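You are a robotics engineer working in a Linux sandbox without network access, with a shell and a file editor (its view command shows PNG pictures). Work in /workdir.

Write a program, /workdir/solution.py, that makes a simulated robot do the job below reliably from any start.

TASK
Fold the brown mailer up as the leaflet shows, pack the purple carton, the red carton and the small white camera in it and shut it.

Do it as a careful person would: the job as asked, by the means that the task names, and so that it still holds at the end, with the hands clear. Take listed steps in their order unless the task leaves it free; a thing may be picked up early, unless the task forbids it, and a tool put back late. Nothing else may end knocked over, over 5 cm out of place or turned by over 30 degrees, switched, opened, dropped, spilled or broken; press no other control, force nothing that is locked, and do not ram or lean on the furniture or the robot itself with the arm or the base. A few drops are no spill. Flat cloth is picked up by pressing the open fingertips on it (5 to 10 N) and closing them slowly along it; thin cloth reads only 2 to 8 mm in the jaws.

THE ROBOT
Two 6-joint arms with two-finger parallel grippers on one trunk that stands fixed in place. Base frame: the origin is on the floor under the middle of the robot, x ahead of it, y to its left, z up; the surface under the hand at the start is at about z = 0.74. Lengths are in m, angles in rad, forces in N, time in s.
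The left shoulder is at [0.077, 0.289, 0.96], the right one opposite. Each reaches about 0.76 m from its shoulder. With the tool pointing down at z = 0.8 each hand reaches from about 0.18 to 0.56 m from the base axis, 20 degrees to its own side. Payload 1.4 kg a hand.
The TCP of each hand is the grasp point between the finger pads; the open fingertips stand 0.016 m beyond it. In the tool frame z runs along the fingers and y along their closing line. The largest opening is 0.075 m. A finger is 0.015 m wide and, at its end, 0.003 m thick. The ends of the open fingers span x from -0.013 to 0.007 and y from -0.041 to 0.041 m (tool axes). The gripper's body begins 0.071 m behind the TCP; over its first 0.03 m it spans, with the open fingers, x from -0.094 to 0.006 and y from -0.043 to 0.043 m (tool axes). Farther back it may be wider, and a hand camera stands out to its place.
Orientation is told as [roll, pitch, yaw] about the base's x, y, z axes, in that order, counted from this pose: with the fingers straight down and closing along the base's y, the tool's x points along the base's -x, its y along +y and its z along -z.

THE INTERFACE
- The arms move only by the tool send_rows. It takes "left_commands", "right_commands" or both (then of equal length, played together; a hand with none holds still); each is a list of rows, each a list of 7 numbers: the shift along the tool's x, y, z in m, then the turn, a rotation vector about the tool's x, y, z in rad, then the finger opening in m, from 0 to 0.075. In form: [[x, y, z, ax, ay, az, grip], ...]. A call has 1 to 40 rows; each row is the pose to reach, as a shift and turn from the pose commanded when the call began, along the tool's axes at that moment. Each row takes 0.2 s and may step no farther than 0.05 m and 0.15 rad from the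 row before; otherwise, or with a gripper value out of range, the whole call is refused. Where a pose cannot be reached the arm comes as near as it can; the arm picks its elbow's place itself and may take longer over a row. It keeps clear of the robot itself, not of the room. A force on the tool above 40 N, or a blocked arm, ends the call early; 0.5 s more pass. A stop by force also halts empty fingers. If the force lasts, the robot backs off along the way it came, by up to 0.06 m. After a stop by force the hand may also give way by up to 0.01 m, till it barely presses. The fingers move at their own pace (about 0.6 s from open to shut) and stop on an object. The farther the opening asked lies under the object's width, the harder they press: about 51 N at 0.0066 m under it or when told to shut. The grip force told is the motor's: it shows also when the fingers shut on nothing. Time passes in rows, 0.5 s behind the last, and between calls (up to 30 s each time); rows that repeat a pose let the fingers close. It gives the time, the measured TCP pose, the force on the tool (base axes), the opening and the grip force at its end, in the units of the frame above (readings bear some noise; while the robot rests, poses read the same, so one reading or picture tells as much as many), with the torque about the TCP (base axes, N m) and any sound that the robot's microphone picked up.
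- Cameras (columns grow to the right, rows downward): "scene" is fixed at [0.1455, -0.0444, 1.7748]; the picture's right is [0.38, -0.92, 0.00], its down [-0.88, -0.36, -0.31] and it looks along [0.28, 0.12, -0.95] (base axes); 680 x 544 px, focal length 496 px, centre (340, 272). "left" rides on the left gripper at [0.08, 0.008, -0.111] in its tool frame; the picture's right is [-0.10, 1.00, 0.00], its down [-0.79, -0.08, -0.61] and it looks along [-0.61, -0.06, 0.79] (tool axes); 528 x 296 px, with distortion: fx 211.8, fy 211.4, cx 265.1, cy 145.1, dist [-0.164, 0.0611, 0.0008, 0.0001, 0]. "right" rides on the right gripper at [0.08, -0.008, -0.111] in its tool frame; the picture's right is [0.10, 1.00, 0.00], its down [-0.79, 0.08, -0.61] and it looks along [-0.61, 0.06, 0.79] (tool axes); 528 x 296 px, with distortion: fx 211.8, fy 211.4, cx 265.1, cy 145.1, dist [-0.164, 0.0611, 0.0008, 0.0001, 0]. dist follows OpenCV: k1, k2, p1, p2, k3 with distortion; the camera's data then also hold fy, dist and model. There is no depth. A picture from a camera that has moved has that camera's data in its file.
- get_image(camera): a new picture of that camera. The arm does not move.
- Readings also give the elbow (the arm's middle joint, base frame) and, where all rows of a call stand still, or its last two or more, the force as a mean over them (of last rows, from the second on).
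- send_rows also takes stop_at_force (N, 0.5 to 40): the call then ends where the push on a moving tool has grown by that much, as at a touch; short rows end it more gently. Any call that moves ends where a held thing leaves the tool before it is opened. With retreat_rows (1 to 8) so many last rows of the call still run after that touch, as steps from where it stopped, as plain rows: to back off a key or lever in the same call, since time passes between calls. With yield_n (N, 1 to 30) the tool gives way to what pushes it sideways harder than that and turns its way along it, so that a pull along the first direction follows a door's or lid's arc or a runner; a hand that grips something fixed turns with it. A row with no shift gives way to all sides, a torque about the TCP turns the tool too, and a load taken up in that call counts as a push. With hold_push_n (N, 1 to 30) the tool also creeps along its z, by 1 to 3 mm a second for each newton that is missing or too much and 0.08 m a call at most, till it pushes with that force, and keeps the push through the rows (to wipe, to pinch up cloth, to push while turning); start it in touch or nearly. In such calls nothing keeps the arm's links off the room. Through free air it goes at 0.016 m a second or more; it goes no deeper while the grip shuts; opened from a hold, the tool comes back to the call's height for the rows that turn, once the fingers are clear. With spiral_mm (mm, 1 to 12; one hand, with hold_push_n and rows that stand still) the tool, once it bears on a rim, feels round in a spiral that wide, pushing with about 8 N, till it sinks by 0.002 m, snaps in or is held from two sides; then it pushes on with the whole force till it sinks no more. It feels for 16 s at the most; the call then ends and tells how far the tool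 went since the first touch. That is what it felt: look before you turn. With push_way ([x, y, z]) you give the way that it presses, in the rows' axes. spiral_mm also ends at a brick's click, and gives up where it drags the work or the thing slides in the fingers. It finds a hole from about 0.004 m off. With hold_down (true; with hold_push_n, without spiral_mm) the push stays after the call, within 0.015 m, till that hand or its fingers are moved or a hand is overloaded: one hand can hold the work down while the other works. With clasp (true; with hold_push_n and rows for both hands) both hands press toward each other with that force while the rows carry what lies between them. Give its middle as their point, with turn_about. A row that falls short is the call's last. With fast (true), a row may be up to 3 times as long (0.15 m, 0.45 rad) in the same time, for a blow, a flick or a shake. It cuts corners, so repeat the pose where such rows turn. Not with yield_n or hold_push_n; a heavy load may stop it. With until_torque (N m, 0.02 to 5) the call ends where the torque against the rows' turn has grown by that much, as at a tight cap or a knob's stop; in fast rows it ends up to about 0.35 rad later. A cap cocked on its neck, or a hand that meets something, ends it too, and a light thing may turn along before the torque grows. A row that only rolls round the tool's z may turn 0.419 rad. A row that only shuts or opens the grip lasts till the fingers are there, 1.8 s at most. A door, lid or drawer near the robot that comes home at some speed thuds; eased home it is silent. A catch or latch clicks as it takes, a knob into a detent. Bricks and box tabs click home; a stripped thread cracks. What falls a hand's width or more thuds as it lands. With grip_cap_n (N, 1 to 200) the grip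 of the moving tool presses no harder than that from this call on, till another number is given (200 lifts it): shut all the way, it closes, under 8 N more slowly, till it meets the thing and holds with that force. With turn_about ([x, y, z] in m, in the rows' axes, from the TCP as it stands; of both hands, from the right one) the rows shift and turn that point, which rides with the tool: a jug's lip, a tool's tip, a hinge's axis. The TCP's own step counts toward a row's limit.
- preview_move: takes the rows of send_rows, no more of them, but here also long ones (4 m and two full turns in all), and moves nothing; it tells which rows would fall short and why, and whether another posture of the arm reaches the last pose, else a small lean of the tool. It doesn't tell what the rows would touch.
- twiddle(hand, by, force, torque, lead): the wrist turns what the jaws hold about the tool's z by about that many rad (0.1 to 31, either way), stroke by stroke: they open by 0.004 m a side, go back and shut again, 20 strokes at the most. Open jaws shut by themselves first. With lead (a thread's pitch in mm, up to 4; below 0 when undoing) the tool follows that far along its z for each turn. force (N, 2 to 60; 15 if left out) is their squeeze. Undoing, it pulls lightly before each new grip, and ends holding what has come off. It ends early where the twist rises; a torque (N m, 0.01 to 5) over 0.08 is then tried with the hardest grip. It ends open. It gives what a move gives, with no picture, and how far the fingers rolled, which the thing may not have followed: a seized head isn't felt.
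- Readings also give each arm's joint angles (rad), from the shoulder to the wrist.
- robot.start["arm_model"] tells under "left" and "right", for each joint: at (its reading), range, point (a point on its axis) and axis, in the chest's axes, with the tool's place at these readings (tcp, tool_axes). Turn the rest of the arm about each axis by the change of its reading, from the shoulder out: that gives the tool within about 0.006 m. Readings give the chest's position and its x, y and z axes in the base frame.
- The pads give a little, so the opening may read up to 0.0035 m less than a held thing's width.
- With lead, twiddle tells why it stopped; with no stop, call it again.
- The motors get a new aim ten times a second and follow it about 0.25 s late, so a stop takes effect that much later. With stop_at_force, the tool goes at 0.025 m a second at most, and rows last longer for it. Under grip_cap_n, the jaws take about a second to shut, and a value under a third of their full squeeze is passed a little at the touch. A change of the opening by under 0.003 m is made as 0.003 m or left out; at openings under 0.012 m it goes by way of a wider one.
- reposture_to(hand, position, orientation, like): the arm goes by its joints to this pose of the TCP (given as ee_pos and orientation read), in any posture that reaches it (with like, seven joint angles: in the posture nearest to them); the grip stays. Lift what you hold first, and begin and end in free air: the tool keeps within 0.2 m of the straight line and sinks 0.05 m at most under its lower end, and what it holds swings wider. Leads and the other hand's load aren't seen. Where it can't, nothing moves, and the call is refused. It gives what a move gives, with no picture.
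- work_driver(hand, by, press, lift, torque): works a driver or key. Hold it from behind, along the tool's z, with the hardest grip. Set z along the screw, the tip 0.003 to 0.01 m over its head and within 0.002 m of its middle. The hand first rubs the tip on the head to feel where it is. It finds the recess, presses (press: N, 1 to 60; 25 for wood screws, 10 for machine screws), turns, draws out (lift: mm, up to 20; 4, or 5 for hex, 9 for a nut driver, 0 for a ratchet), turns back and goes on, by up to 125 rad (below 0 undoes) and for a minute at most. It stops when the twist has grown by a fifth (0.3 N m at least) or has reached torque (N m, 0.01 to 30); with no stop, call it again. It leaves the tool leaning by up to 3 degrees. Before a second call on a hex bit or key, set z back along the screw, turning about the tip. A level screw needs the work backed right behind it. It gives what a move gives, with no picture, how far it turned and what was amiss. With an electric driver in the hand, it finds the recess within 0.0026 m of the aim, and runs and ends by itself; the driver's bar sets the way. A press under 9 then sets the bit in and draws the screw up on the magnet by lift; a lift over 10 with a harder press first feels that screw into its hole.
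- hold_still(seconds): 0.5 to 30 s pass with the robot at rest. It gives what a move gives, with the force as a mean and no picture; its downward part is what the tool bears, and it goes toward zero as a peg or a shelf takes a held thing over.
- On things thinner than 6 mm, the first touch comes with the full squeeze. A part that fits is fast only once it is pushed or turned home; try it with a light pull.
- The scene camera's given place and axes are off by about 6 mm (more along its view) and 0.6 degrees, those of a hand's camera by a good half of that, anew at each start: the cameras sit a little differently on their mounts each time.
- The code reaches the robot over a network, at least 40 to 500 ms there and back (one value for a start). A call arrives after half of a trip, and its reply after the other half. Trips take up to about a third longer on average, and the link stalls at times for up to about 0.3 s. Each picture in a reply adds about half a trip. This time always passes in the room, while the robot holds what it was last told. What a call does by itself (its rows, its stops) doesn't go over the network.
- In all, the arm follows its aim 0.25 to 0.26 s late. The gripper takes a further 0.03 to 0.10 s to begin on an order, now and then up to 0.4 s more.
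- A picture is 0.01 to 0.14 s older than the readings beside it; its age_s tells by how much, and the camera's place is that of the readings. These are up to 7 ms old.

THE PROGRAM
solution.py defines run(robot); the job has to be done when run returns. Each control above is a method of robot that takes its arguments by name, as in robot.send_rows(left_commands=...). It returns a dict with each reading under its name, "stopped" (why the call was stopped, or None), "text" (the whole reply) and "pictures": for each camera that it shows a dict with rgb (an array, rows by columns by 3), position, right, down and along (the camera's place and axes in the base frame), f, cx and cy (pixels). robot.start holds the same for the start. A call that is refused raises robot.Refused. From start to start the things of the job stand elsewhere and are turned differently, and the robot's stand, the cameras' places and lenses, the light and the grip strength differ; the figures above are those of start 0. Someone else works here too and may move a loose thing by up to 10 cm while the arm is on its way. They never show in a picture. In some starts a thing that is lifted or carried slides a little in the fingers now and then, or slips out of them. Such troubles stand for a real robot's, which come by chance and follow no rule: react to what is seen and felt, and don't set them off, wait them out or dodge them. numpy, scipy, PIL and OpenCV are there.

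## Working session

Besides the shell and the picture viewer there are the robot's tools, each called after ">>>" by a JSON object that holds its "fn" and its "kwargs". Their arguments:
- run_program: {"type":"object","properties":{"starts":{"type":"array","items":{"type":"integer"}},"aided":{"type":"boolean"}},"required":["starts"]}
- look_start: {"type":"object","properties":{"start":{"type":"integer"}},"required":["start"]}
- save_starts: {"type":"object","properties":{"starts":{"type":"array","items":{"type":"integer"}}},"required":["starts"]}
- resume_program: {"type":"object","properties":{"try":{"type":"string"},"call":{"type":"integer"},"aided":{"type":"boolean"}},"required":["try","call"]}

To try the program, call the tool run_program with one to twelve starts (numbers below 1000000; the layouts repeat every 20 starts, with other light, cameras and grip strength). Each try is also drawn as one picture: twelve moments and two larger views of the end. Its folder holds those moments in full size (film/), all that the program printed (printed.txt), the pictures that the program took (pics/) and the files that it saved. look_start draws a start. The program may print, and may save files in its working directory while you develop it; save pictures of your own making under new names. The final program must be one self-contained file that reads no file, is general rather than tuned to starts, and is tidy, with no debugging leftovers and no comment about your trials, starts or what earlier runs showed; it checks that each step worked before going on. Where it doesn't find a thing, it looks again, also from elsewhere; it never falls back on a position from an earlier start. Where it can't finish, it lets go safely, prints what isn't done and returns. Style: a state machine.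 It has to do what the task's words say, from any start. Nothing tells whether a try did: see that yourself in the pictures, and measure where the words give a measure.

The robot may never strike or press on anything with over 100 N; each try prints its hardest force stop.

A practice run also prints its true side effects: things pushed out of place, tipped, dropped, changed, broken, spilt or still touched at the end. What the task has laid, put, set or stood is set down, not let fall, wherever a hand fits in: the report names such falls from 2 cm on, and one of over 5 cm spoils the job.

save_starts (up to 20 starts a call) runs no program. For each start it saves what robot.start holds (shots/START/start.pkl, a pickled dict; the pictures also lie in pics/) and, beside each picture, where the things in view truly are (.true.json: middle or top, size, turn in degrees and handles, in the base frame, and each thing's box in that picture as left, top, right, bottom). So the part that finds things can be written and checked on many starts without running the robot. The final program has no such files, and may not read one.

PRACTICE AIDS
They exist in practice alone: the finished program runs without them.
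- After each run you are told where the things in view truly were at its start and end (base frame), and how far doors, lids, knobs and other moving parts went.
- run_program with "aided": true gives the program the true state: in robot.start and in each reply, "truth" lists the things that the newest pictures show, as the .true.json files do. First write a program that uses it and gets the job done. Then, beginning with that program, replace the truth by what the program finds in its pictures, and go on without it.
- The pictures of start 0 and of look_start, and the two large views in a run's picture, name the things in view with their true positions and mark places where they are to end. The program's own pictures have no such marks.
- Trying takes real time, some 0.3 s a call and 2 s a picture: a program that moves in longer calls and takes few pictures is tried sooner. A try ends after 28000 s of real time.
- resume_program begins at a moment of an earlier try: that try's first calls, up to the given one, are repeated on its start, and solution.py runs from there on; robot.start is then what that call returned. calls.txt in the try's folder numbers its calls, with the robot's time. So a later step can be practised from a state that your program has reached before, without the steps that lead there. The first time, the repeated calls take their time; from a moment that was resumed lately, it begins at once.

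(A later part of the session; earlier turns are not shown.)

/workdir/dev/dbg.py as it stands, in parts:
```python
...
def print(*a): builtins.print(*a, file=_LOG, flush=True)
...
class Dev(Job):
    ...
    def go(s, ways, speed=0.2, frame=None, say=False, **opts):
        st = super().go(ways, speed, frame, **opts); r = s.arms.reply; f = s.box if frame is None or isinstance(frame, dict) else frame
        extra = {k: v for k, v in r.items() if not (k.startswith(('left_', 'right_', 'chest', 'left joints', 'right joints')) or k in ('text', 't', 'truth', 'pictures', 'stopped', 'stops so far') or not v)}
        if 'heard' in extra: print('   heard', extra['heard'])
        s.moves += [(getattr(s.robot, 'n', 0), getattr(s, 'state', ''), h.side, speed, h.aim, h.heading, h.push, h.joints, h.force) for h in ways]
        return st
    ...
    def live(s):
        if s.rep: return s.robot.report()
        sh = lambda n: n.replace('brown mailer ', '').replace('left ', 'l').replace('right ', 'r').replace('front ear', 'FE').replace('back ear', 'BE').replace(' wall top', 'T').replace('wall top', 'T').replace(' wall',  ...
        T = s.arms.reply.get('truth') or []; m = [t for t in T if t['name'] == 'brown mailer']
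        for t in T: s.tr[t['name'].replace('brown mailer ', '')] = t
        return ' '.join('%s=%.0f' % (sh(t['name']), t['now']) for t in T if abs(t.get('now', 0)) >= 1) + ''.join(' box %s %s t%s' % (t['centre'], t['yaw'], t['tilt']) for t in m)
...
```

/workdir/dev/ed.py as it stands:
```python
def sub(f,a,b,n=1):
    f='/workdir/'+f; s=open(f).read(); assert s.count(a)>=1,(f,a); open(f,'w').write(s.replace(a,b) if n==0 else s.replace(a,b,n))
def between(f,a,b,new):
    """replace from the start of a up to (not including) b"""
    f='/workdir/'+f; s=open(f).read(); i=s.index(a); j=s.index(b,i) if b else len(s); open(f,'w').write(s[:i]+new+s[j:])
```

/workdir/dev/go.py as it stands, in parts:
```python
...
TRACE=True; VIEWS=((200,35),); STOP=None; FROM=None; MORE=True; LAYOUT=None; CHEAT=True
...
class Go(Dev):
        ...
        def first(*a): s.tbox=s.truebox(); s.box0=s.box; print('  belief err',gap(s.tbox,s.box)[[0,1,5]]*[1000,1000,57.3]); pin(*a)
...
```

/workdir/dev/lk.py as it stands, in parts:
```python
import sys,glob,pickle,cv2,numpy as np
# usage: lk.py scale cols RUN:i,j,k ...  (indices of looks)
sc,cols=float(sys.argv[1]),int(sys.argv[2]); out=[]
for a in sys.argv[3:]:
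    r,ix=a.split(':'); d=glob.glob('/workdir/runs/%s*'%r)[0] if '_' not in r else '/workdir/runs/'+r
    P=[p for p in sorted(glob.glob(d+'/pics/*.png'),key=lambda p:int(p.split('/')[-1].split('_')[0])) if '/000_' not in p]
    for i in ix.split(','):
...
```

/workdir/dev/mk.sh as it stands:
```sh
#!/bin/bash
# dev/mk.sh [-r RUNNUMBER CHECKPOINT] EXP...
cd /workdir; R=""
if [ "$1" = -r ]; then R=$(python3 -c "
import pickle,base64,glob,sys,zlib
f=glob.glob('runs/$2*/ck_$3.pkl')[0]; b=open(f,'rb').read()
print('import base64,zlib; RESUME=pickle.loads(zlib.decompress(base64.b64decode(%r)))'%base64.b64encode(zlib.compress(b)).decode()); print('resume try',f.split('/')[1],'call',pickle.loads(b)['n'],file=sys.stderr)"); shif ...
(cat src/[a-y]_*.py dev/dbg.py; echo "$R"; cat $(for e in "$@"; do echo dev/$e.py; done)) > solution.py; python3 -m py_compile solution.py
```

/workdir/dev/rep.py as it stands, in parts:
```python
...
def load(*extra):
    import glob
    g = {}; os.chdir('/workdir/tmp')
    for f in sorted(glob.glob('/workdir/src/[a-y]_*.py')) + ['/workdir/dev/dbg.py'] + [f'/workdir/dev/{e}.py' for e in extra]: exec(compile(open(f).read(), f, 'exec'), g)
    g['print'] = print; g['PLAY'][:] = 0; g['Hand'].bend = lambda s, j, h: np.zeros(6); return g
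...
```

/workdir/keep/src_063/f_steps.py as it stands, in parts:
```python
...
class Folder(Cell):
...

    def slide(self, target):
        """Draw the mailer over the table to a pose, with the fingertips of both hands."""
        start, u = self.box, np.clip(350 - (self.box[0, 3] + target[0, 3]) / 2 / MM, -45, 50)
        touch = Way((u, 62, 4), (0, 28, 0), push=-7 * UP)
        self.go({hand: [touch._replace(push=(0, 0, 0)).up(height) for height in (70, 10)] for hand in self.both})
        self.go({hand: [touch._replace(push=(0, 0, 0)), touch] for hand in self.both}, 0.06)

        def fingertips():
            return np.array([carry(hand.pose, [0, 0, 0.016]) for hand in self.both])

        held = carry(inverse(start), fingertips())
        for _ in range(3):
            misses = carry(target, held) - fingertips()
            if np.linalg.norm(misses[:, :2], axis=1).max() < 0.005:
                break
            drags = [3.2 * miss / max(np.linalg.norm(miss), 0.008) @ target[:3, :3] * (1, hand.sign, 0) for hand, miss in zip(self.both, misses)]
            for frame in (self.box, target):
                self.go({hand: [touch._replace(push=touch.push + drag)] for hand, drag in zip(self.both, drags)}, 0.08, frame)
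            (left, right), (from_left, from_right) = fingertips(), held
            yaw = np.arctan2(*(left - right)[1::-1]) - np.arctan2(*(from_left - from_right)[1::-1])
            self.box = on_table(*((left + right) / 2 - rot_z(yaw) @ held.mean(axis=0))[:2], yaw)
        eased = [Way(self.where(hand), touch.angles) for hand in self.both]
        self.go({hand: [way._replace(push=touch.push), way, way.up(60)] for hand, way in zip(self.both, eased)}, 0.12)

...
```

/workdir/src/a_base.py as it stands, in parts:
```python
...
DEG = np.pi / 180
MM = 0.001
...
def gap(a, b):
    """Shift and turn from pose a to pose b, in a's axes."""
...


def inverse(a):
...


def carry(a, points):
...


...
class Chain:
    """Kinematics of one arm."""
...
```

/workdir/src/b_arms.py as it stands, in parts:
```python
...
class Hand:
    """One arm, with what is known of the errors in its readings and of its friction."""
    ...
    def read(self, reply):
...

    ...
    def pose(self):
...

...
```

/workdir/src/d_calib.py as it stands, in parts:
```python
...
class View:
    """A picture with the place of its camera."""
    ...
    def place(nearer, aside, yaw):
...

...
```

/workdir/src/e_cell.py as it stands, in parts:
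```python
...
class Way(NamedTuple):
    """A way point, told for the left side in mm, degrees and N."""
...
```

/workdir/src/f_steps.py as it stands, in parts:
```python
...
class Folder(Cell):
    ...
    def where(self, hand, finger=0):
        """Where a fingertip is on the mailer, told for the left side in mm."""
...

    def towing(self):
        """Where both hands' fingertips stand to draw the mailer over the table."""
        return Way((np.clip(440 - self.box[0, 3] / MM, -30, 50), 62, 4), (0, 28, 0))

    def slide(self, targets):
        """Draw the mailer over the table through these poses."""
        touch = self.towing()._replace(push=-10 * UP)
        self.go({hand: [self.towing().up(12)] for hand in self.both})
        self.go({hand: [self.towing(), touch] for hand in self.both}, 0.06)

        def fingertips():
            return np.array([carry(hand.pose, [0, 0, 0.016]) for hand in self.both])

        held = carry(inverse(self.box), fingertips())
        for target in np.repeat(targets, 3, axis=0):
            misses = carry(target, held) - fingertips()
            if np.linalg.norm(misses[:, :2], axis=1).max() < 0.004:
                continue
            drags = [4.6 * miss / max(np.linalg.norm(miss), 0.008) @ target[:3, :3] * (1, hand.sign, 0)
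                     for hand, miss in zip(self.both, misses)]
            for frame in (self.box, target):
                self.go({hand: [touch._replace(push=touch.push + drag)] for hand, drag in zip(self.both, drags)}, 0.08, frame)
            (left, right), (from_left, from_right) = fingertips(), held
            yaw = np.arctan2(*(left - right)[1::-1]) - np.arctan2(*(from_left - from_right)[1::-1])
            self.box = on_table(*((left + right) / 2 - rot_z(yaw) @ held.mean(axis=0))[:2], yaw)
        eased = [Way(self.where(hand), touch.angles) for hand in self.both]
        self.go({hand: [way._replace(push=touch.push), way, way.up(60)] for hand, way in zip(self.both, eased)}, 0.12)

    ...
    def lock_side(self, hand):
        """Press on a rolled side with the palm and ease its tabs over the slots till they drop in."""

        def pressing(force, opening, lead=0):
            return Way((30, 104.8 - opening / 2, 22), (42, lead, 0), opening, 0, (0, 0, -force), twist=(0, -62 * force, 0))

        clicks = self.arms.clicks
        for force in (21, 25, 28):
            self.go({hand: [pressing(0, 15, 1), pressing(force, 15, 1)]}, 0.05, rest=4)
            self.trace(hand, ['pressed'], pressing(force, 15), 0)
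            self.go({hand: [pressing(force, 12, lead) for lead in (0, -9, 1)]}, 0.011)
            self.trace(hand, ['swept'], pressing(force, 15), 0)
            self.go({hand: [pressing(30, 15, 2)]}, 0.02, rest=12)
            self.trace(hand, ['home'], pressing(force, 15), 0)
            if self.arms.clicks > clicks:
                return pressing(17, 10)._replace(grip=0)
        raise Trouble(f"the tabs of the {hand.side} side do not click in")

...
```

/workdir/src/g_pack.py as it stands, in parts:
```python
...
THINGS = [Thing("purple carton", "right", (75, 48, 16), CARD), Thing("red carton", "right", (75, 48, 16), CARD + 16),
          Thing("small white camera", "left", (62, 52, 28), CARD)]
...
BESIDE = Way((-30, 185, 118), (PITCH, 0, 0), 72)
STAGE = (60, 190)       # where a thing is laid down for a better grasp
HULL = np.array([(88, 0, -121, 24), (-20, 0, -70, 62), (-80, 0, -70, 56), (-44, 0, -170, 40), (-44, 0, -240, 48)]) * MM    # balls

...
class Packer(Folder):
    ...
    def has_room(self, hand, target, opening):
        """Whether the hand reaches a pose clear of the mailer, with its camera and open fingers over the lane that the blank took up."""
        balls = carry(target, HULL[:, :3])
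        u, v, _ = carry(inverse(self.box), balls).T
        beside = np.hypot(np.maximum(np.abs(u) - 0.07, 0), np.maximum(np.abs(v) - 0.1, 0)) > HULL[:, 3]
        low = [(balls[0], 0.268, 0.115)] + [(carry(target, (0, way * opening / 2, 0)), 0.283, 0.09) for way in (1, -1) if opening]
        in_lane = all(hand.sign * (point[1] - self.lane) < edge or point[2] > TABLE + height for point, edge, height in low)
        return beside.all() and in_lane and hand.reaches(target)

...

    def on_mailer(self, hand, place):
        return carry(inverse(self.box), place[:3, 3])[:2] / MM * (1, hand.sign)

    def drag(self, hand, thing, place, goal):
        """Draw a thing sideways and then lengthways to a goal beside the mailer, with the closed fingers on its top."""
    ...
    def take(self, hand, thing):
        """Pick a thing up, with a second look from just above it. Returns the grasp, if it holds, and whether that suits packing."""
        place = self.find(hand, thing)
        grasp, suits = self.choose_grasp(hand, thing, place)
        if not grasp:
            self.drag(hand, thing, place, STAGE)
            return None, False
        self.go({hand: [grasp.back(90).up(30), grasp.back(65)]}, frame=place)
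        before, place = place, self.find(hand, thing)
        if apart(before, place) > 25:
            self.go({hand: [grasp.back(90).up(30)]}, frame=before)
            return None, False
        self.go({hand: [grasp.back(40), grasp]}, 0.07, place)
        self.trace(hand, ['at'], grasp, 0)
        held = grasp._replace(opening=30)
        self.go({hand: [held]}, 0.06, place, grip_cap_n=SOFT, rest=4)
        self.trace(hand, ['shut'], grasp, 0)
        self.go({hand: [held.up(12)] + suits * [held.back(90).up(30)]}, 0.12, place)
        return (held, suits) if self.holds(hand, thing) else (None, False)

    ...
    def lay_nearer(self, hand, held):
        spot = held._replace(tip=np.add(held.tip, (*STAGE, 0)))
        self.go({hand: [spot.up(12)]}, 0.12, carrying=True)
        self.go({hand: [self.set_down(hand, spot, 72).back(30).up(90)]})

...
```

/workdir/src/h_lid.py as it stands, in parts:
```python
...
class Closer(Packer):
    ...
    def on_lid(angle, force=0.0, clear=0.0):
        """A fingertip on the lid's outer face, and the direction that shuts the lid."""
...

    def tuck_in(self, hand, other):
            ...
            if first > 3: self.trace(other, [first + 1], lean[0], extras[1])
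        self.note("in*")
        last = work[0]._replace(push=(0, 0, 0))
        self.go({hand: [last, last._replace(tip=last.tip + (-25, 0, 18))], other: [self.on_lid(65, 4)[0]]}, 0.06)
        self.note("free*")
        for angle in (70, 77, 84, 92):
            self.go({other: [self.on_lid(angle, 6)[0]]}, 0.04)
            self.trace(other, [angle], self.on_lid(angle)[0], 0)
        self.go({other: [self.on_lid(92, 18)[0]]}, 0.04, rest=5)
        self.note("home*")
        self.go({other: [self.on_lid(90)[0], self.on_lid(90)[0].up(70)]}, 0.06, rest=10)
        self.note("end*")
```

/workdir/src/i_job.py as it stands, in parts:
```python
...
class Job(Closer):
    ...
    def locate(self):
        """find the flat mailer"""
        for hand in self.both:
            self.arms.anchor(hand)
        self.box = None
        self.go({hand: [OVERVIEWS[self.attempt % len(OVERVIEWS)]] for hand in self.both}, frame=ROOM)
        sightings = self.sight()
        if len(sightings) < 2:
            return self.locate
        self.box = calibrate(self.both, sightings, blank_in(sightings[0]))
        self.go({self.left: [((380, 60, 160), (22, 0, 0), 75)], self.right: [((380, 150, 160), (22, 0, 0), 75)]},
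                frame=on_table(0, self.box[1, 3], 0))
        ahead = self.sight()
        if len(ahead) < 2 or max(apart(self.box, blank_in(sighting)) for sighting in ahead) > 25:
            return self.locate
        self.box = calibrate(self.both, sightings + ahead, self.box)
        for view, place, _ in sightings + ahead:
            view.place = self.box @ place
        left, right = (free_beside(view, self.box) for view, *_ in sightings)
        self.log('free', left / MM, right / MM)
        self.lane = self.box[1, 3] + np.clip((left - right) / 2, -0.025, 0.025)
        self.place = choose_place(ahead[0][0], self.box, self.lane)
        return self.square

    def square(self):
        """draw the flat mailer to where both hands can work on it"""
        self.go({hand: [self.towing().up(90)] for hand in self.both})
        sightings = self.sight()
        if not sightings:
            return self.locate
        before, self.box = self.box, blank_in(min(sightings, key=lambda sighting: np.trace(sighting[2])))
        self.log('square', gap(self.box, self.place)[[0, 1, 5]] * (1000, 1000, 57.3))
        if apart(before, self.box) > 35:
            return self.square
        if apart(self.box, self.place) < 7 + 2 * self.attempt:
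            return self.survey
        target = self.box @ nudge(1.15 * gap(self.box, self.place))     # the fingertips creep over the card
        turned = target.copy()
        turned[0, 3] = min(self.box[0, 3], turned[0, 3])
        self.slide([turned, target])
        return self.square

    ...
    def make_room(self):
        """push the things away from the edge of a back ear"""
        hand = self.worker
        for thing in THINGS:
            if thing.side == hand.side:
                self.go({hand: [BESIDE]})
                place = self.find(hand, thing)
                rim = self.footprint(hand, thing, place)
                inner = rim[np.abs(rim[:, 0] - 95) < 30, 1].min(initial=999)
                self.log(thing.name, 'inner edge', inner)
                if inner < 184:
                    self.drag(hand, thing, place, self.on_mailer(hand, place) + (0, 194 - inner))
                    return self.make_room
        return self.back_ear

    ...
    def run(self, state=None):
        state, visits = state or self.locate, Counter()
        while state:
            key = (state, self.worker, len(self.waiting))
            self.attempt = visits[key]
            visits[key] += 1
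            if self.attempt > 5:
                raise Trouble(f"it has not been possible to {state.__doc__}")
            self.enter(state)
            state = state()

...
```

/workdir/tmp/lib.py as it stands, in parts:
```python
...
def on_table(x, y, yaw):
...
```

View /workdir/tmp/a.png

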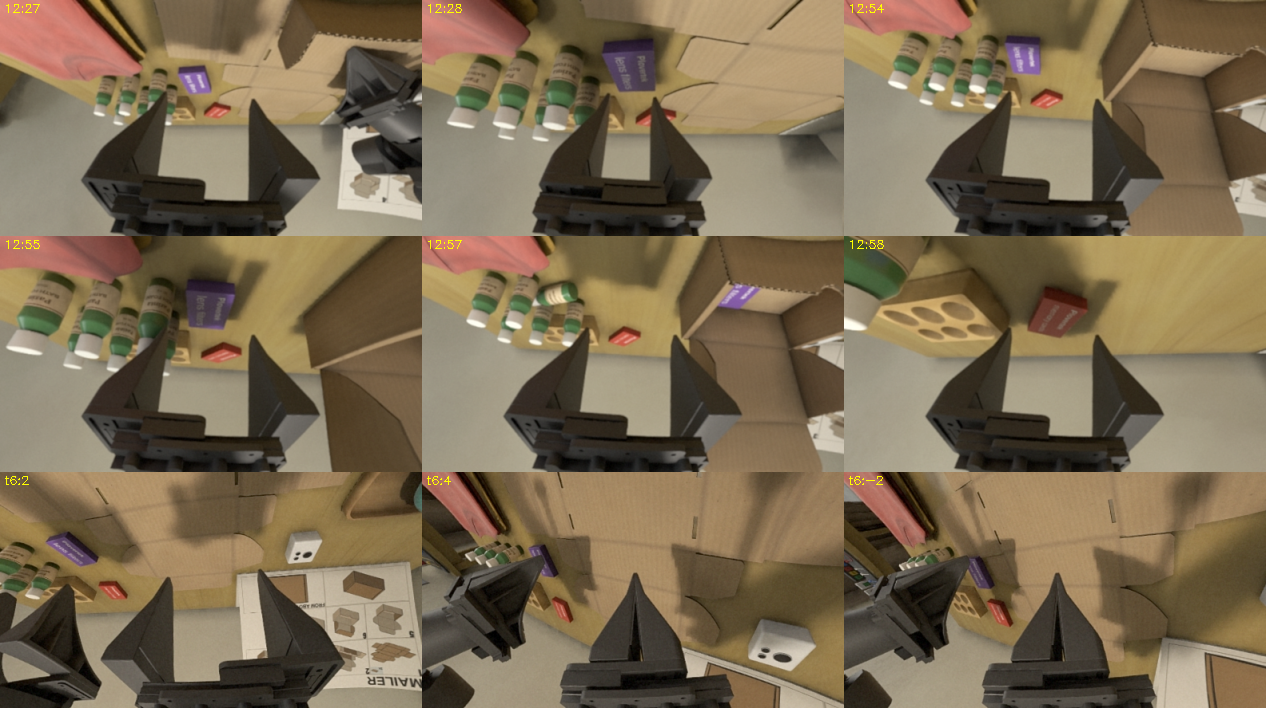

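```bash
cd /workdir
PYTHONPATH=dev python3 - <<'E'
from ed import *
f='src/g_pack.py'
between(f,'        low = [(balls[0]','        in_lane =','''        low = [(balls[0], 0.25, 0.115)]
        for way in (1, -1):
            low += [(carry(target, (0, way * opening / 2, 0)), 0.236 if opening else 1, 0.09), (carry(target, (0, way * 0.043, -0.071)), 0.255, 0.1)]
''')
sub(f,'STAGE = (60, 190)       # where a thing is laid down for a better grasp\n','')
sub(f,'''    def on_mailer(self''','''    def stage(self, hand):
        """Where beside the mailer a thing is laid for a better grasp."""
        return 60, max(170, 186 + hand.sign * (self.lane - self.box[1, 3]) / MM)

    def on_mailer(self''')
sub(f,'place, STAGE)','place, self.stage(hand))')
sub(f,'(*STAGE, 0)','(*self.stage(hand), 0)')
f='src/f_steps.py'
sub(f,'-30, 50), 62, 4), (0, 28, 0))','-30, 45), 138, 4), (0, 20, 0))')
sub(f,'    def slide(self, targets):\n        """Draw the mailer over the table through these poses."""','    def slide(self, target):\n        """Draw the flat mailer over the table to a pose."""')
sub(f,'''        for target in np.repeat(targets, 3, axis=0):''','''        for _ in range(3):''')
sub(f,'''< 0.004:
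                continue''','''< 0.004:
                break''')
f='src/i_job.py'
between(f,'        turned = target.copy()','        return self.square\n\n    def survey','''        if abs(gap(self.box, self.place)[5]) > 3 * DEG:     # the lid only goes ahead once it is lined up
            target[0, 3] = min(self.box[0, 3] + 0.02, self.place[0, 3] - 0.04)
        self.slide(target)
''')
sub(f,'(0, 194 - inner)','(0, 191 - inner)')
sub(f,'self.attempt > 5','self.attempt > 7')
sub(f,'< 7 + 2 * self.attempt','< 6 + 1.5 * self.attempt')
sub('src/h_lid.py','self.on_lid(92, 18)','self.on_lid(92, 9)')
E
cat > dev/e35.py <<'E'
def lock_side(self,hand):
    def pressing(force, opening, lead=0):
        return Way((30, 104.8 - opening / 2, 22), (42, lead, 0), opening, 0, (0, 0, -force), twist=(0, -62 * force, 0))
    def T(tag):
        t=self.tr; self.live(); B=inverse(self.box)@hand.pose
        print(tag,'top %.1f sum %.1f outer %.1f w%.1f'%(t['left wall top']['now'],t['left wall top']['now']+t['left inner wall']['now'],t['left outer wall']['now'],hand.width*1000),'roll %.1f'%(np.arcsin(B[2,1])/DEG),self.where(hand).round(),self.arms.clicks)
    self.go({hand: [pressing(0, 15, 1), pressing(21, 15, 1)]}, 0.05, rest=4); T('p')
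    for w,leads in ((12,(0,-3,-6,-9,-12,-15,-12,-9,-6,-3,0)),(10,(0,-4,-8,-4,0))):
        for l in leads:
            self.go({hand:[pressing(22,w,l)]},.02); T(l)
        self.go({hand: [pressing(30, 15, 2)]}, 0.02, rest=8); T('home')
        if self.arms.clicks: break
    raise StopIteration
Go.lock_side=lock_side; TRACE=False
E
dev/mk.sh -r 071_start4 side_over_l go e35
```

```text
resume try 071_start4 call 250
```

>>> {"fn": "resume_program", "kwargs": {"try": "071_start4", "call": 250, "aided": true}}

```text
start 4: the program ran to its end; ended at 402 s after 29 calls; force stops 0; side effects: mailer right front ear is still touched; mailer right back ear is still touched; mailer left side is still touched; mailer lid is still touched; mailer left roll is still touched; picture: runs/072_start4/film.png
truly, at the start (base frame, m): brown mailer middle [0.253, 0.078, 0.741], turned -94.0 degrees; purple carton middle [0.454, -0.128, 0.748], turned -73.0 degrees; brown mailer inside top [0.257, 0.078, 0.743], turned -94.0 degrees; red carton middle [0.616, -0.132, 0.748], turned -89.0 degrees; small white camera middle [0.466, 0.305, 0.754], turned -89.0 degrees; brown mailer left back ear middle [0.357, 0.199, 0.741], turned to 0.0 degrees (shut 90.0, open 0.0); brown mailer right back ear middle [0.339, -0.056, 0.741], turned to 0.0 degrees (shut 90.0, open 0.0); brown mailer left outer wall middle [0.262, 0.217, 0.741], turned to 0.0 degrees (shut 90.0, open 0.0); brown mailer right wall top middle [0.24, -0.099, 0.741], turned to 0.0 degrees (shut 90.0, open 0.0); brown mailer right outer wall middle [0.243, -0.06, 0.741], turned to 0.0 degrees (shut 90.0, open 0.0); brown mailer left wall top middle [0.265, 0.256, 0.741], turned to 0.0 degrees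 (shut 90.0, open 0.0); brown mailer right inner wall middle [0.238, -0.137, 0.741], turned to 0.0 degrees (shut 90.0, open 0.0); brown mailer left inner wall middle [0.268, 0.294, 0.741], turned to 0.0 degrees (shut 90.0, open 0.0); brown mailer left lid wing middle [0.453, 0.183, 0.741], turned to 0.0 degrees (shut 90.0, open 0.0); brown mailer right lid wing middle [0.437, -0.053, 0.741], turned to 0.0 degrees (shut 90.0, open 0.0); travel bottle middle [0.445, -0.22, 0.782], turned -115.0 degrees
truly, at the end (base frame, m): brown mailer middle [0.405, 0.061, 0.741], turned -93.0 degrees; purple carton middle [0.491, -0.155, 0.748], turned -92.0 degrees; brown mailer inside top [0.409, 0.061, 0.743], turned -93.0 degrees; red carton middle [0.616, -0.132, 0.748], turned -89.0 degrees; small white camera middle [0.495, 0.305, 0.754], turned -90.0 degrees; brown mailer left inner wall middle [0.41, 0.158, 0.778], turned to 93.5 degrees (shut 90.0, open 0.0); brown mailer left outer wall middle [0.41, 0.165, 0.777], turned to 89.6 degrees (shut 90.0, open 0.0); brown mailer left back ear middle [0.444, 0.159, 0.775], turned to 89.5 degrees (shut 90.0, open 0.0); brown mailer right front ear middle [0.366, -0.036, 0.775], turned to 91.8 degrees (shut 90.0, open 0.0); brown mailer right back ear middle [0.433, -0.04, 0.775], turned to 91.5 degrees (shut 90.0, open 0.0); brown mailer left wall top middle [0.41, 0.161, 0.813], turned to 85.9 degrees (shut 90.0, open 0.0); brown mailer right outer wall middle [0.397, -0.078, 0.742], turned to 0.4 degrees (shut 90.0, open 0.0); brown mailer right wall top middle [0.395, -0.116, 0.742], turned to -0.2 degrees (shut 90.0, open 0.0); brown mailer back wall middle [0.466, 0.058, 0.777], turned to 90.4 degrees (shut 90.0, open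 0.0); brown mailer front wall middle [0.344, 0.064, 0.777], turned to 91.1 degrees (shut 90.0, open 0.0); brown mailer right inner wall middle [0.393, -0.154, 0.748], turned to 10.1 degrees (shut 90.0, open 0.0)
truly, parts that move: brown mailer left back ear turns from 90 (shut) to 0 (open) degrees: 0 at the start, 0 to 172 on the way, 89.5 at the end; brown mailer right back ear turns from 90 (shut) to 0 (open) degrees: 0 at the start, 0 to 172 on the way, 91.5 at the end; brown mailer left outer wall turns from 90 (shut) to 0 (open) degrees: 0 at the start, -0.4 to 90.5 on the way, 89.6 at the end; brown mailer right wall top turns from 90 (shut) to 0 (open) degrees: 0 at the start, -2.4 to 0.3 on the way, -0.2 at the end; brown mailer right outer wall turns from 90 (shut) to 0 (open) degrees: 0 at the start, 0 to 0.5 on the way, 0.4 at the end; brown mailer left wall top turns from 90 (shut) to 0 (open) degrees: 0 at the start, -1.4 to 85.9 on the way, 85.9 at the end; brown mailer right inner wall turns from 90 (shut) to 0 (open) degrees: 0 at the start, 0 to 29.8 on the way, 10.1 at the end; brown mailer left inner wall turns from 90 (shut) to 0 (open) degrees: 0 at the start, 0 to 109.9 on the way, 93.5 at the end
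```

```bash
cd /workdir && cut -c1-120 runs/072*/out.txt
```

```text
CK side_over_l 251 t=363
   rolled* louter=90 linner=110 lBE=90 rBE=91 lT=64 back=90 box=0.4,0.068,-94.0
p top 70.8 sum 175.1 outer 89.7 w14.7 roll -0.1 [17. 98. 14.] 0
0 top 70.4 sum 175.2 outer 89.7 w13.6 roll 0.0 [16. 98. 13.] 0
-3 top 70.3 sum 175.5 outer 89.8 w13.9 roll 1.7 [16. 98. 13.] 0
-6 top 69.2 sum 177.2 outer 90.0 w13.9 roll 4.0 [16. 99. 13.] 0
-9 top 70.3 sum 180.0 outer 90.4 w14.4 roll 7.2 [ 17. 101.  13.] 0
-12 top 75.9 sum 180.2 outer 90.4 w16.7 roll 9.0 [ 17. 101.  13.] 0
   >> box jumped [ 3. -7.  2.] call 267 [18.7 94.1 13. ] [  4.  104.    6.8]
-15 top 77.7 sum 180.2 outer 90.4 w16.8 roll 9.8 [19. 94. 13.] 0
-12 top 77.6 sum 180.2 outer 90.4 w14.6 roll 7.9 [20. 93. 16.] 0
   ** STOP stopped in row 2 (left hand): the held thing left the tool; the commanded pose is now the measured one
-9 top 81.9 sum 180.3 outer 90.3 w13.3 roll 6.3 [21. 93. 14.] 2
   ** STOP stopped in row 2 (left hand): the held thing left the tool; the commanded pose is now the measured one
-6 top 83.0 sum 180.3 outer 90.0 w11.8 roll 3.9 [23. 93. 17.] 2
-3 top 85.2 sum 179.4 outer 89.6 w11.1 roll 1.6 [20. 94. 15.] 2
0 top 85.2 sum 179.4 outer 89.6 w11.1 roll -0.7 [20. 94. 15.] 2
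home top 85.9 sum 179.4 outer 89.6 w13.6 roll -2.0 [19. 93. 14.] 2
```

```bash
cd /workdir; PYTHONPATH=dev python3 - <<'E'
from ed import *
f='src/f_steps.py'
sub(f,'for force in (21, 25, 28):','for force, roll in ((21, 12), (24, 13), (27, 14)):')
sub(f,'for lead in (0, -9, 1)]}, 0.011)','for lead in (0, -7, -roll, -roll, 1)]}, 0.013)')
E
dev/mk.sh -r 071_start15 shut_l go
```

```text
resume try 071_start15 call 406
```

>>> {"fn": "resume_program", "kwargs": {"try": "071_start15", "call": 406, "aided": true}}

```text
start 15: the program ran to its end; ended at 705 s after 32 calls; force stops 0; side effects: none; picture: runs/073_start15/film.png
truly, at the start (base frame, m): brown mailer middle [0.322, 0.05, 0.741], turned -83.0 degrees; purple carton middle [0.524, -0.128, 0.748], turned -77.0 degrees; brown mailer inside top [0.326, 0.051, 0.743], turned -83.0 degrees; red carton middle [0.654, -0.136, 0.748], turned -81.0 degrees; small white camera middle [0.489, 0.3, 0.754], turned -80.0 degrees; brown mailer right inner wall middle [0.348, -0.164, 0.741], turned to 0.0 degrees (shut 90.0, open 0.0); brown mailer right wall top middle [0.344, -0.126, 0.741], turned to 0.0 degrees (shut 90.0, open 0.0); brown mailer left outer wall middle [0.306, 0.189, 0.741], turned to 0.0 degrees (shut 90.0, open 0.0); brown mailer left back ear middle [0.402, 0.189, 0.741], turned to 0.0 degrees (shut 90.0, open 0.0); brown mailer left wall top middle [0.301, 0.227, 0.741], turned to 0.0 degrees (shut 90.0, open 0.0); brown mailer right outer wall middle [0.339, -0.088, 0.741], turned to 0.0 degrees (shut 90.0, open 0.0); travel bottle middle [0.495, -0.22, 0.782], turned -115.0 degrees; brown mailer left inner wall middle [0.297, 0.265, 0.741], turned to 0.0 degrees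 (shut 90.0, open 0.0); folded red t-shirt middle [0.353, -0.308, 0.771], turned -89.0 degrees; brown mailer right back ear middle [0.433, -0.065, 0.741], turned to 0.0 degrees (shut 90.0, open 0.0); folded yellow t-shirt middle [0.351, -0.305, 0.75], turned -91.0 degrees
truly, at the end (base frame, m): brown mailer right wall top middle [0.387, -0.094, 0.813], turned to 89.7 degrees (shut 90.0, open 0.0); brown mailer left wall top middle [0.393, 0.107, 0.813], turned to 86.7 degrees (shut 90.0, open 0.0); brown mailer right front ear middle [0.353, -0.093, 0.776], turned to 89.5 degrees (shut 90.0, open 0.0); brown mailer right outer wall middle [0.387, -0.097, 0.777], turned to 89.6 degrees (shut 90.0, open 0.0); brown mailer right lid wing middle [0.389, -0.085, 0.784], turned to 91.0 degrees (shut 90.0, open 0.0); brown mailer right inner wall middle [0.387, -0.09, 0.778], turned to 89.7 degrees (shut 90.0, open 0.0); brown mailer left outer wall middle [0.393, 0.11, 0.777], turned to 89.6 degrees (shut 90.0, open 0.0); brown mailer left lid wing middle [0.394, 0.099, 0.784], turned to 89.6 degrees (shut 90.0, open 0.0); brown mailer left inner wall middle [0.393, 0.103, 0.778], turned to 92.7 degrees (shut 90.0, open 0.0); brown mailer lid middle [0.39, 0.007, 0.81], turned to 91.2 degrees (shut 90.0, open 0.0); brown mailer front wall middle [0.328, 0.008, 0.777], turned to 89.3 degrees (shut 90.0, open 0.0); brown mailer tuck flap middle [0.331, 0.008, 0.776], turned to 88.5 degrees (shut 90.0, open 0.0); folded red t-shirt middle [0.353, -0.308, 0.771], turned -89.0 degrees; travel bottle middle [0.495, -0.22, 0.782], turned -115.0 degrees; folded yellow t-shirt middle [0.351, -0.305, 0.75], turned -91.0 degrees; brown mailer back wall middle [0.451, 0.005, 0.777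], turned to 91.0 degrees (shut 90.0, open 0.0)
truly, parts that move: brown mailer right inner wall turns from 90 (shut) to 0 (open) degrees: 0 at the start, 0 to 100.6 on the way, 89.7 at the end; brown mailer right wall top turns from 90 (shut) to 0 (open) degrees: 0 at the start, -0.8 to 98.9 on the way, 89.7 at the end; brown mailer left outer wall turns from 90 (shut) to 0 (open) degrees: 0 at the start, -0.3 to 90.6 on the way, 89.6 at the end; brown mailer left back ear turns from 90 (shut) to 0 (open) degrees: 0 at the start, 0 to 172 on the way, 89.6 at the end; brown mailer left wall top turns from 90 (shut) to 0 (open) degrees: 0 at the start, -0.5 to 90.8 on the way, 86.7 at the end; brown mailer right outer wall turns from 90 (shut) to 0 (open) degrees: 0 at the start, 0 to 90.4 on the way, 89.6 at the end; brown mailer left inner wall turns from 90 (shut) to 0 (open) degrees: 0 at the start, 0 to 124.3 on the way, 92.7 at the end; brown mailer right back ear turns from 90 (shut) to 0 (open) degrees: 0 at the start, 0 to 172 on the way, 89.6 at the end
DONE
```

```bash
cd /workdir && tail -12 runs/073*/out.txt | cut -c1-120
```

```text
    13.0 err [-1.   4.  -4.2] x-0.6 w0.0 F1 flap=118 lid=64
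    13.0 err [ 0.8 -0.2 -1. ] x-0.2 w0.0 F4 
   in* 
   free* flap=105 lid=66 front=90 box=0.393,0.009,-91.0
    70.0 err [-13.    6.  -18.6] x0.0 w0.0 F2 lid=87 flap=93 front=89 box=0.39,0.007,-92.0
    77.0 err [-11.2   6.5 -16.4] x0.0 w0.0 F4 lid=90 flap=90
    84.0 err [ -9.1   6.3 -10.1] x0.0 w0.0 F7 lid=91 flap=88
    92.0 err [-8.1  3.8 -2.5] x0.0 w0.0 F9 
   home* 
   end* 
  see left {'lid': 91} 
DONE 
```

```bash
cd /workdir; python3 - <<'E'
import pickle
m,L=pickle.load(open('/workdir/runs/071_start15/looks.pkl','rb'))
print('; '.join(f"{i} {l['state']} {l['cam'][0]}{l['tag']}" for i,l in enumerate(L) if l['tag']!='sight'))
E
python3 dev/lk.py .8 3 071_start15:20,21,22,23,24,26,27,28,38,39,40,41,42,43,44
```

```text
20 crease_side lA; 21 front_wall lA; 22 front_wall lC; 23 front_ear lA; 24 front_ear lC; 25 make_room lfind; 26 back_ear lA; 27 back_ear lB; 28 change_hands rA; 29 crease_side rA; 30 front_ear rA; 31 front_ear rC; 32 make_room rfind; 33 make_room rfind; 34 make_room rfind; 35 make_room rfind; 36 back_ear rA; 37 back_ear rB; 38 back_wall lA; 39 back_wall rA; 40 back_wall rC; 41 clamp lA; 42 clamp lC; 43 side_over rA; 44 side_over lA; 45 move_out rA; 46 wing lA; 47 wing lA; 48 wing lC; 49 wing rA; 50 wing rA; 51 wing rC; 52 fill rfind; 53 fill rfind; 54 fill rA; 55 fill rfind; 56 fill rfind; 57 fill rA; 58 fill lfind; 59 fill lfind; 60 fill lA; 61 centre lA; 62 shut lA; 63 shut lC
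```

View /workdir/tmp/a.png

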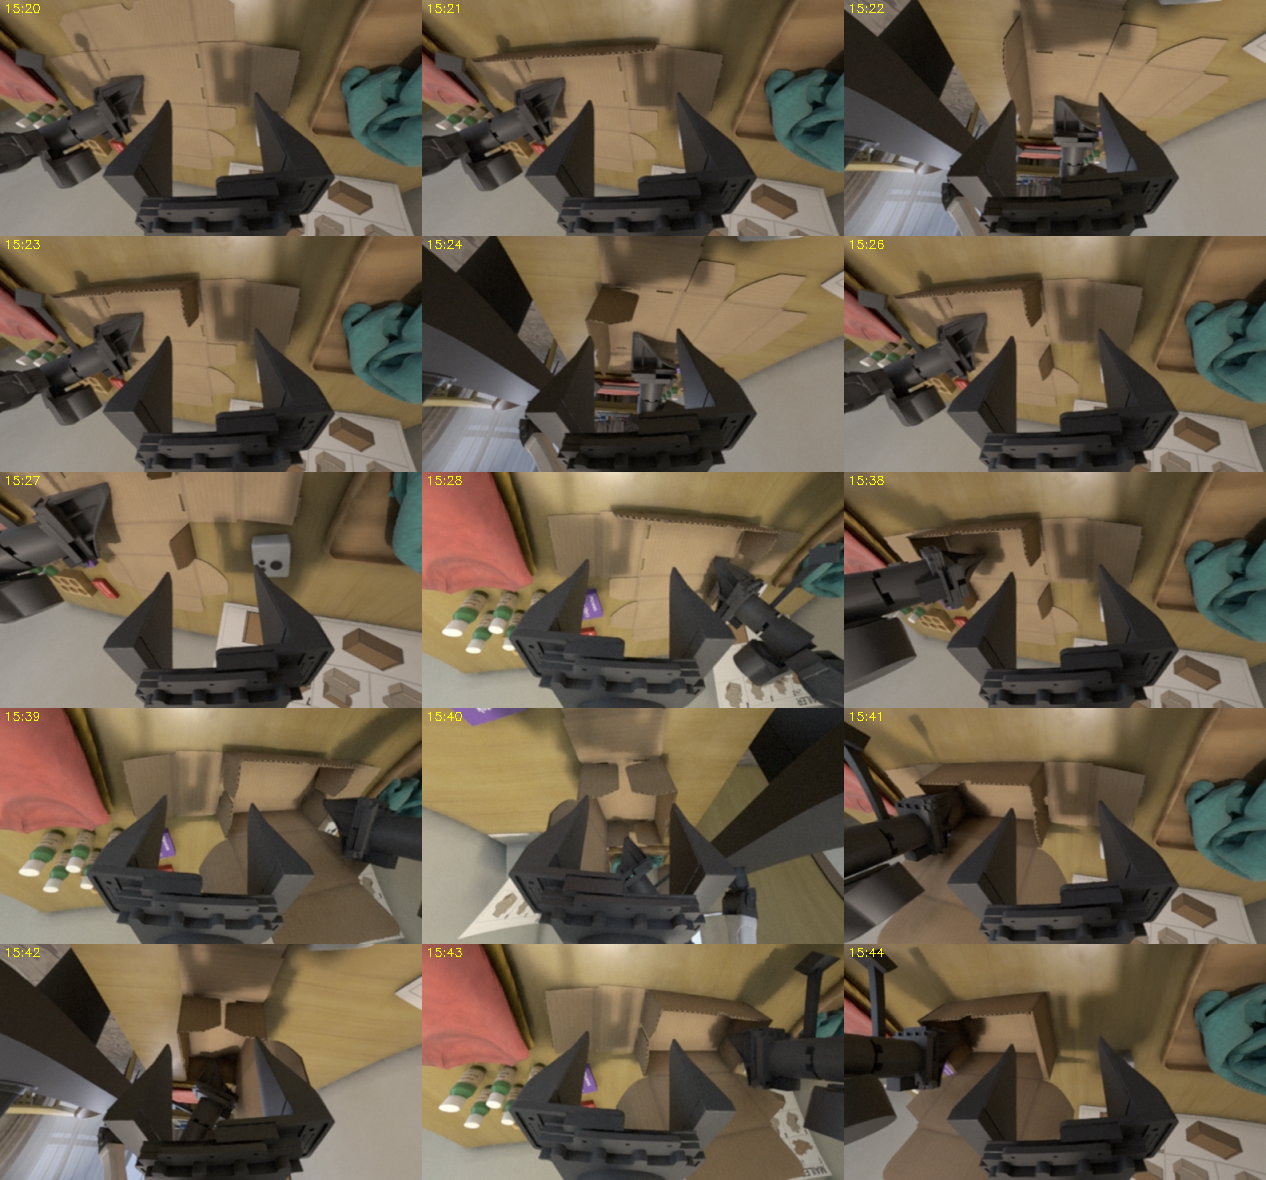

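```bash
cd /workdir && cat dev/vis.py; python3 - <<'E'
import pickle
m,L=pickle.load(open('/workdir/runs/071_start15/looks.pkl','rb'))
l=L[47]; print(list(l['truth']), l['truth']['brown mailer'], l['truth']['left lid wing'], l['truth']['red carton'],list(l['hands']['left']))
E
cat runs/071_start15/pics/$(ls runs/071_start15/pics | grep json | tail -1) | tr -d ' \n' | cut -c1-500
```

```text
import numpy as np, cv2, pickle
def project(pic,P,pose=None):
    C=np.array(pic['position']); Rm=np.array([pic['right'],pic['down'],pic['along']])
    if pose is not None: C,Rm=pose
    X=(P-C)@Rm.T
    x=X[...,0]/X[...,2]; y=X[...,1]/X[...,2]
    if 'dist' in pic:
        k1,k2,p1,p2,k3=pic['dist']; r2=x*x+y*y; f=1+k1*r2+k2*r2*r2
        x,y=x*f+2*p1*x*y+p2*(r2+2*x*x),y*f+p1*(r2+2*y*y)+2*p2*x*y
    u=pic['f']*x+pic['cx']; v=pic.get('fy',pic['f'])*y+pic['cy']
    bad=X[...,2]<0.02
    return np.stack([np.where(bad,-99,u),np.where(bad,-99,v)],-1)
def rect(pic,c,yaw,res=0.0005,ur=(-0.16,0.34),vr=(-0.28,0.28),z=0.743,pose=None):
    u=np.arange(ur[1],ur[0],-res); v=np.arange(vr[1],vr[0],-res)
    V,U=np.meshgrid(v,u)
    P=np.stack([c[0]+U*np.cos(yaw)-V*np.sin(yaw),c[1]+U*np.sin(yaw)+V*np.cos(yaw),np.full_like(U,z)],-1)
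    m=project(pic,P,pose).astype(np.float32)
    return cv2.remap(pic['rgb'],m[...,0],m[...,1],cv2.INTER_CUBIC)[...,::-1].copy()
['brown mailer', 'purple carton', 'inside', 'red carton', 'small white camera', 'right wall top', 'right inner wall', 'right outer wall', 'left outer wall', 'right front ear', 'left back ear', 'left wall top', 'back wall', 'right back ear', 'left front ear', 'front wall', 'travel bottle', 'left lid wing', 'right lid wing', 'left inner wall', 'lid', 'tuck flap'] {'name': 'brown mailer', 'centre': [0.409, 0.056, 0.741], 'size': [0.206, 0.123, 0.003], 'yaw': -87.0, 'tilt': 0, 'foot_top_z': [0.74, 0.743]} {'name': 'brown mailer left lid wing', 'centre': [0.443, 0.145, 0.873], 'handles': [[0.417, 0.14, 0.886]], 'moves': 'turns', 'axis': [0.03, 0.0, 1.0], 'pivot': [0.469, 0.15, 0.871], 'now': 98.4, 'shut_open': [90.0, 0.0]} {'name': 'red carton', 'centre': [0.654, -0.136, 0.748], 'size': [0.048, 0.075, 0.016], 'yaw': -81.0, 'tilt': 0, 'foot_top_z': [0.74, 0.756]} ['side', 'sign', 'offset', 'mount', 'heading', 'trim', 'grip', 'push', 'told', 'joints', 'force', 'width', 'command', 'aim']
{"position":[0.4209,0.2716,0.9427],"right":[0.9844,0.1368,-0.1114],"down":[0.1635,-0.469,0.8679],"along":[0.0664,-0.8725,-0.484],"f":211.8,"cx":265.1,"cy":145.1,"fy":211.4,"dist":[-0.164,0.0611,0.0008,0.0001,0],"model":"radial","age_s":0.131}
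```

```bash
cd /workdir && cat > dev/vd.py <<'E'
# vision data: recorded looks with their truth
import sys,glob,pickle,json,numpy as np,cv2,time
g={}
for f in sorted(glob.glob('/workdir/src/[a-y]_*.py')): exec(compile(open(f).read(),f,'exec'),g)
globals().update(g); np.set_printoptions(precision=1,suppress=True,linewidth=200)
def short(k): return k.replace(' lid wing',' wing').replace(' wall','').replace(' flap','')
class Look: pass
def looks(pattern,keep=lambda l:True):
    for d in sorted(glob.glob('/workdir/runs/'+pattern+'*')):
        try: model,L=pickle.load(open(d+'/looks.pkl','rb'))
        except Exception: continue
        P=[p for p in sorted(glob.glob(d+'/pics/*.png'),key=lambda p:int(p.split('/')[-1].split('_')[0])) if '/000_' not in p]
        for i,(l,p) in enumerate(zip(L,P)):
            if l.get('tbox') is None or not keep(l): continue
            o=Look(); o.l=l; o.name=d.split('/')[-1].replace('_start','_')+':%d'%i; o.hands={}
            for side,st in l['hands'].items():
                h=Hand.__new__(Hand); h.__dict__.update(st); h.chain=Chain(model[side],np.array([0,0,.96])); o.hands[side]=h
            pic=json.load(open(p[:-3]+'json')); pic['rgb']=cv2.imread(p)[...,::-1].copy()
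            o.hand=o.hands[l['cam']]; o.view=View(pic,o.hand); T=l['truth']
            o.to=l['box0']@inverse(l['tbox']); m=T['brown mailer']
            o.box=o.to@on_table(*m['centre'][:2],(m['yaw']+90)*DEG)
            o.angles={short(k):t['now'] for k,t in T.items() if 'now' in t}
            o.things={t.name:o.to@on_table(*T[t.name]['centre'][:2],((T[t.name]['yaw']+180)%180-90)*DEG) for t in THINGS if t.name in T}
            yield o
def save(ims,cols,sc=1):
    ims=[cv2.resize(i,None,fx=sc,fy=sc,interpolation=cv2.INTER_AREA if sc<1 else cv2.INTER_CUBIC) for i in ims]; ims+=[ims[0]*0]*(-len(ims)%cols)
    cv2.imwrite('/workdir/tmp/a.png',np.vstack([np.hstack(ims[i:i+cols]) for i in range(0,len(ims),cols)]))
def grey(a,lo,hi): return cv2.cvtColor((np.clip((a-lo)/(hi-lo),0,1)*255).astype(np.uint8),cv2.COLOR_GRAY2BGR)
def bgr(v): return (255*(v.rgb[...,::-1]/255.)**.7).astype(np.uint8).copy()
E
cat > tmp/v1.py <<'E'
exec(open('/workdir/dev/vd.py').read())
ims=[]
for o in looks('071_start15'):
    if int(o.name.split(':')[1]) in (41,47,48,60,62):
        v=o.view; w=np.median(v.warmth[20:120,200:330]); ims+=[bgr(v),grey(v.warmth,w-.2,w+.25),grey(v.yellow,0,1.4)]
save(ims,3,.8)
E
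python3 tmp/v1.py
```

```text
(no output)
```

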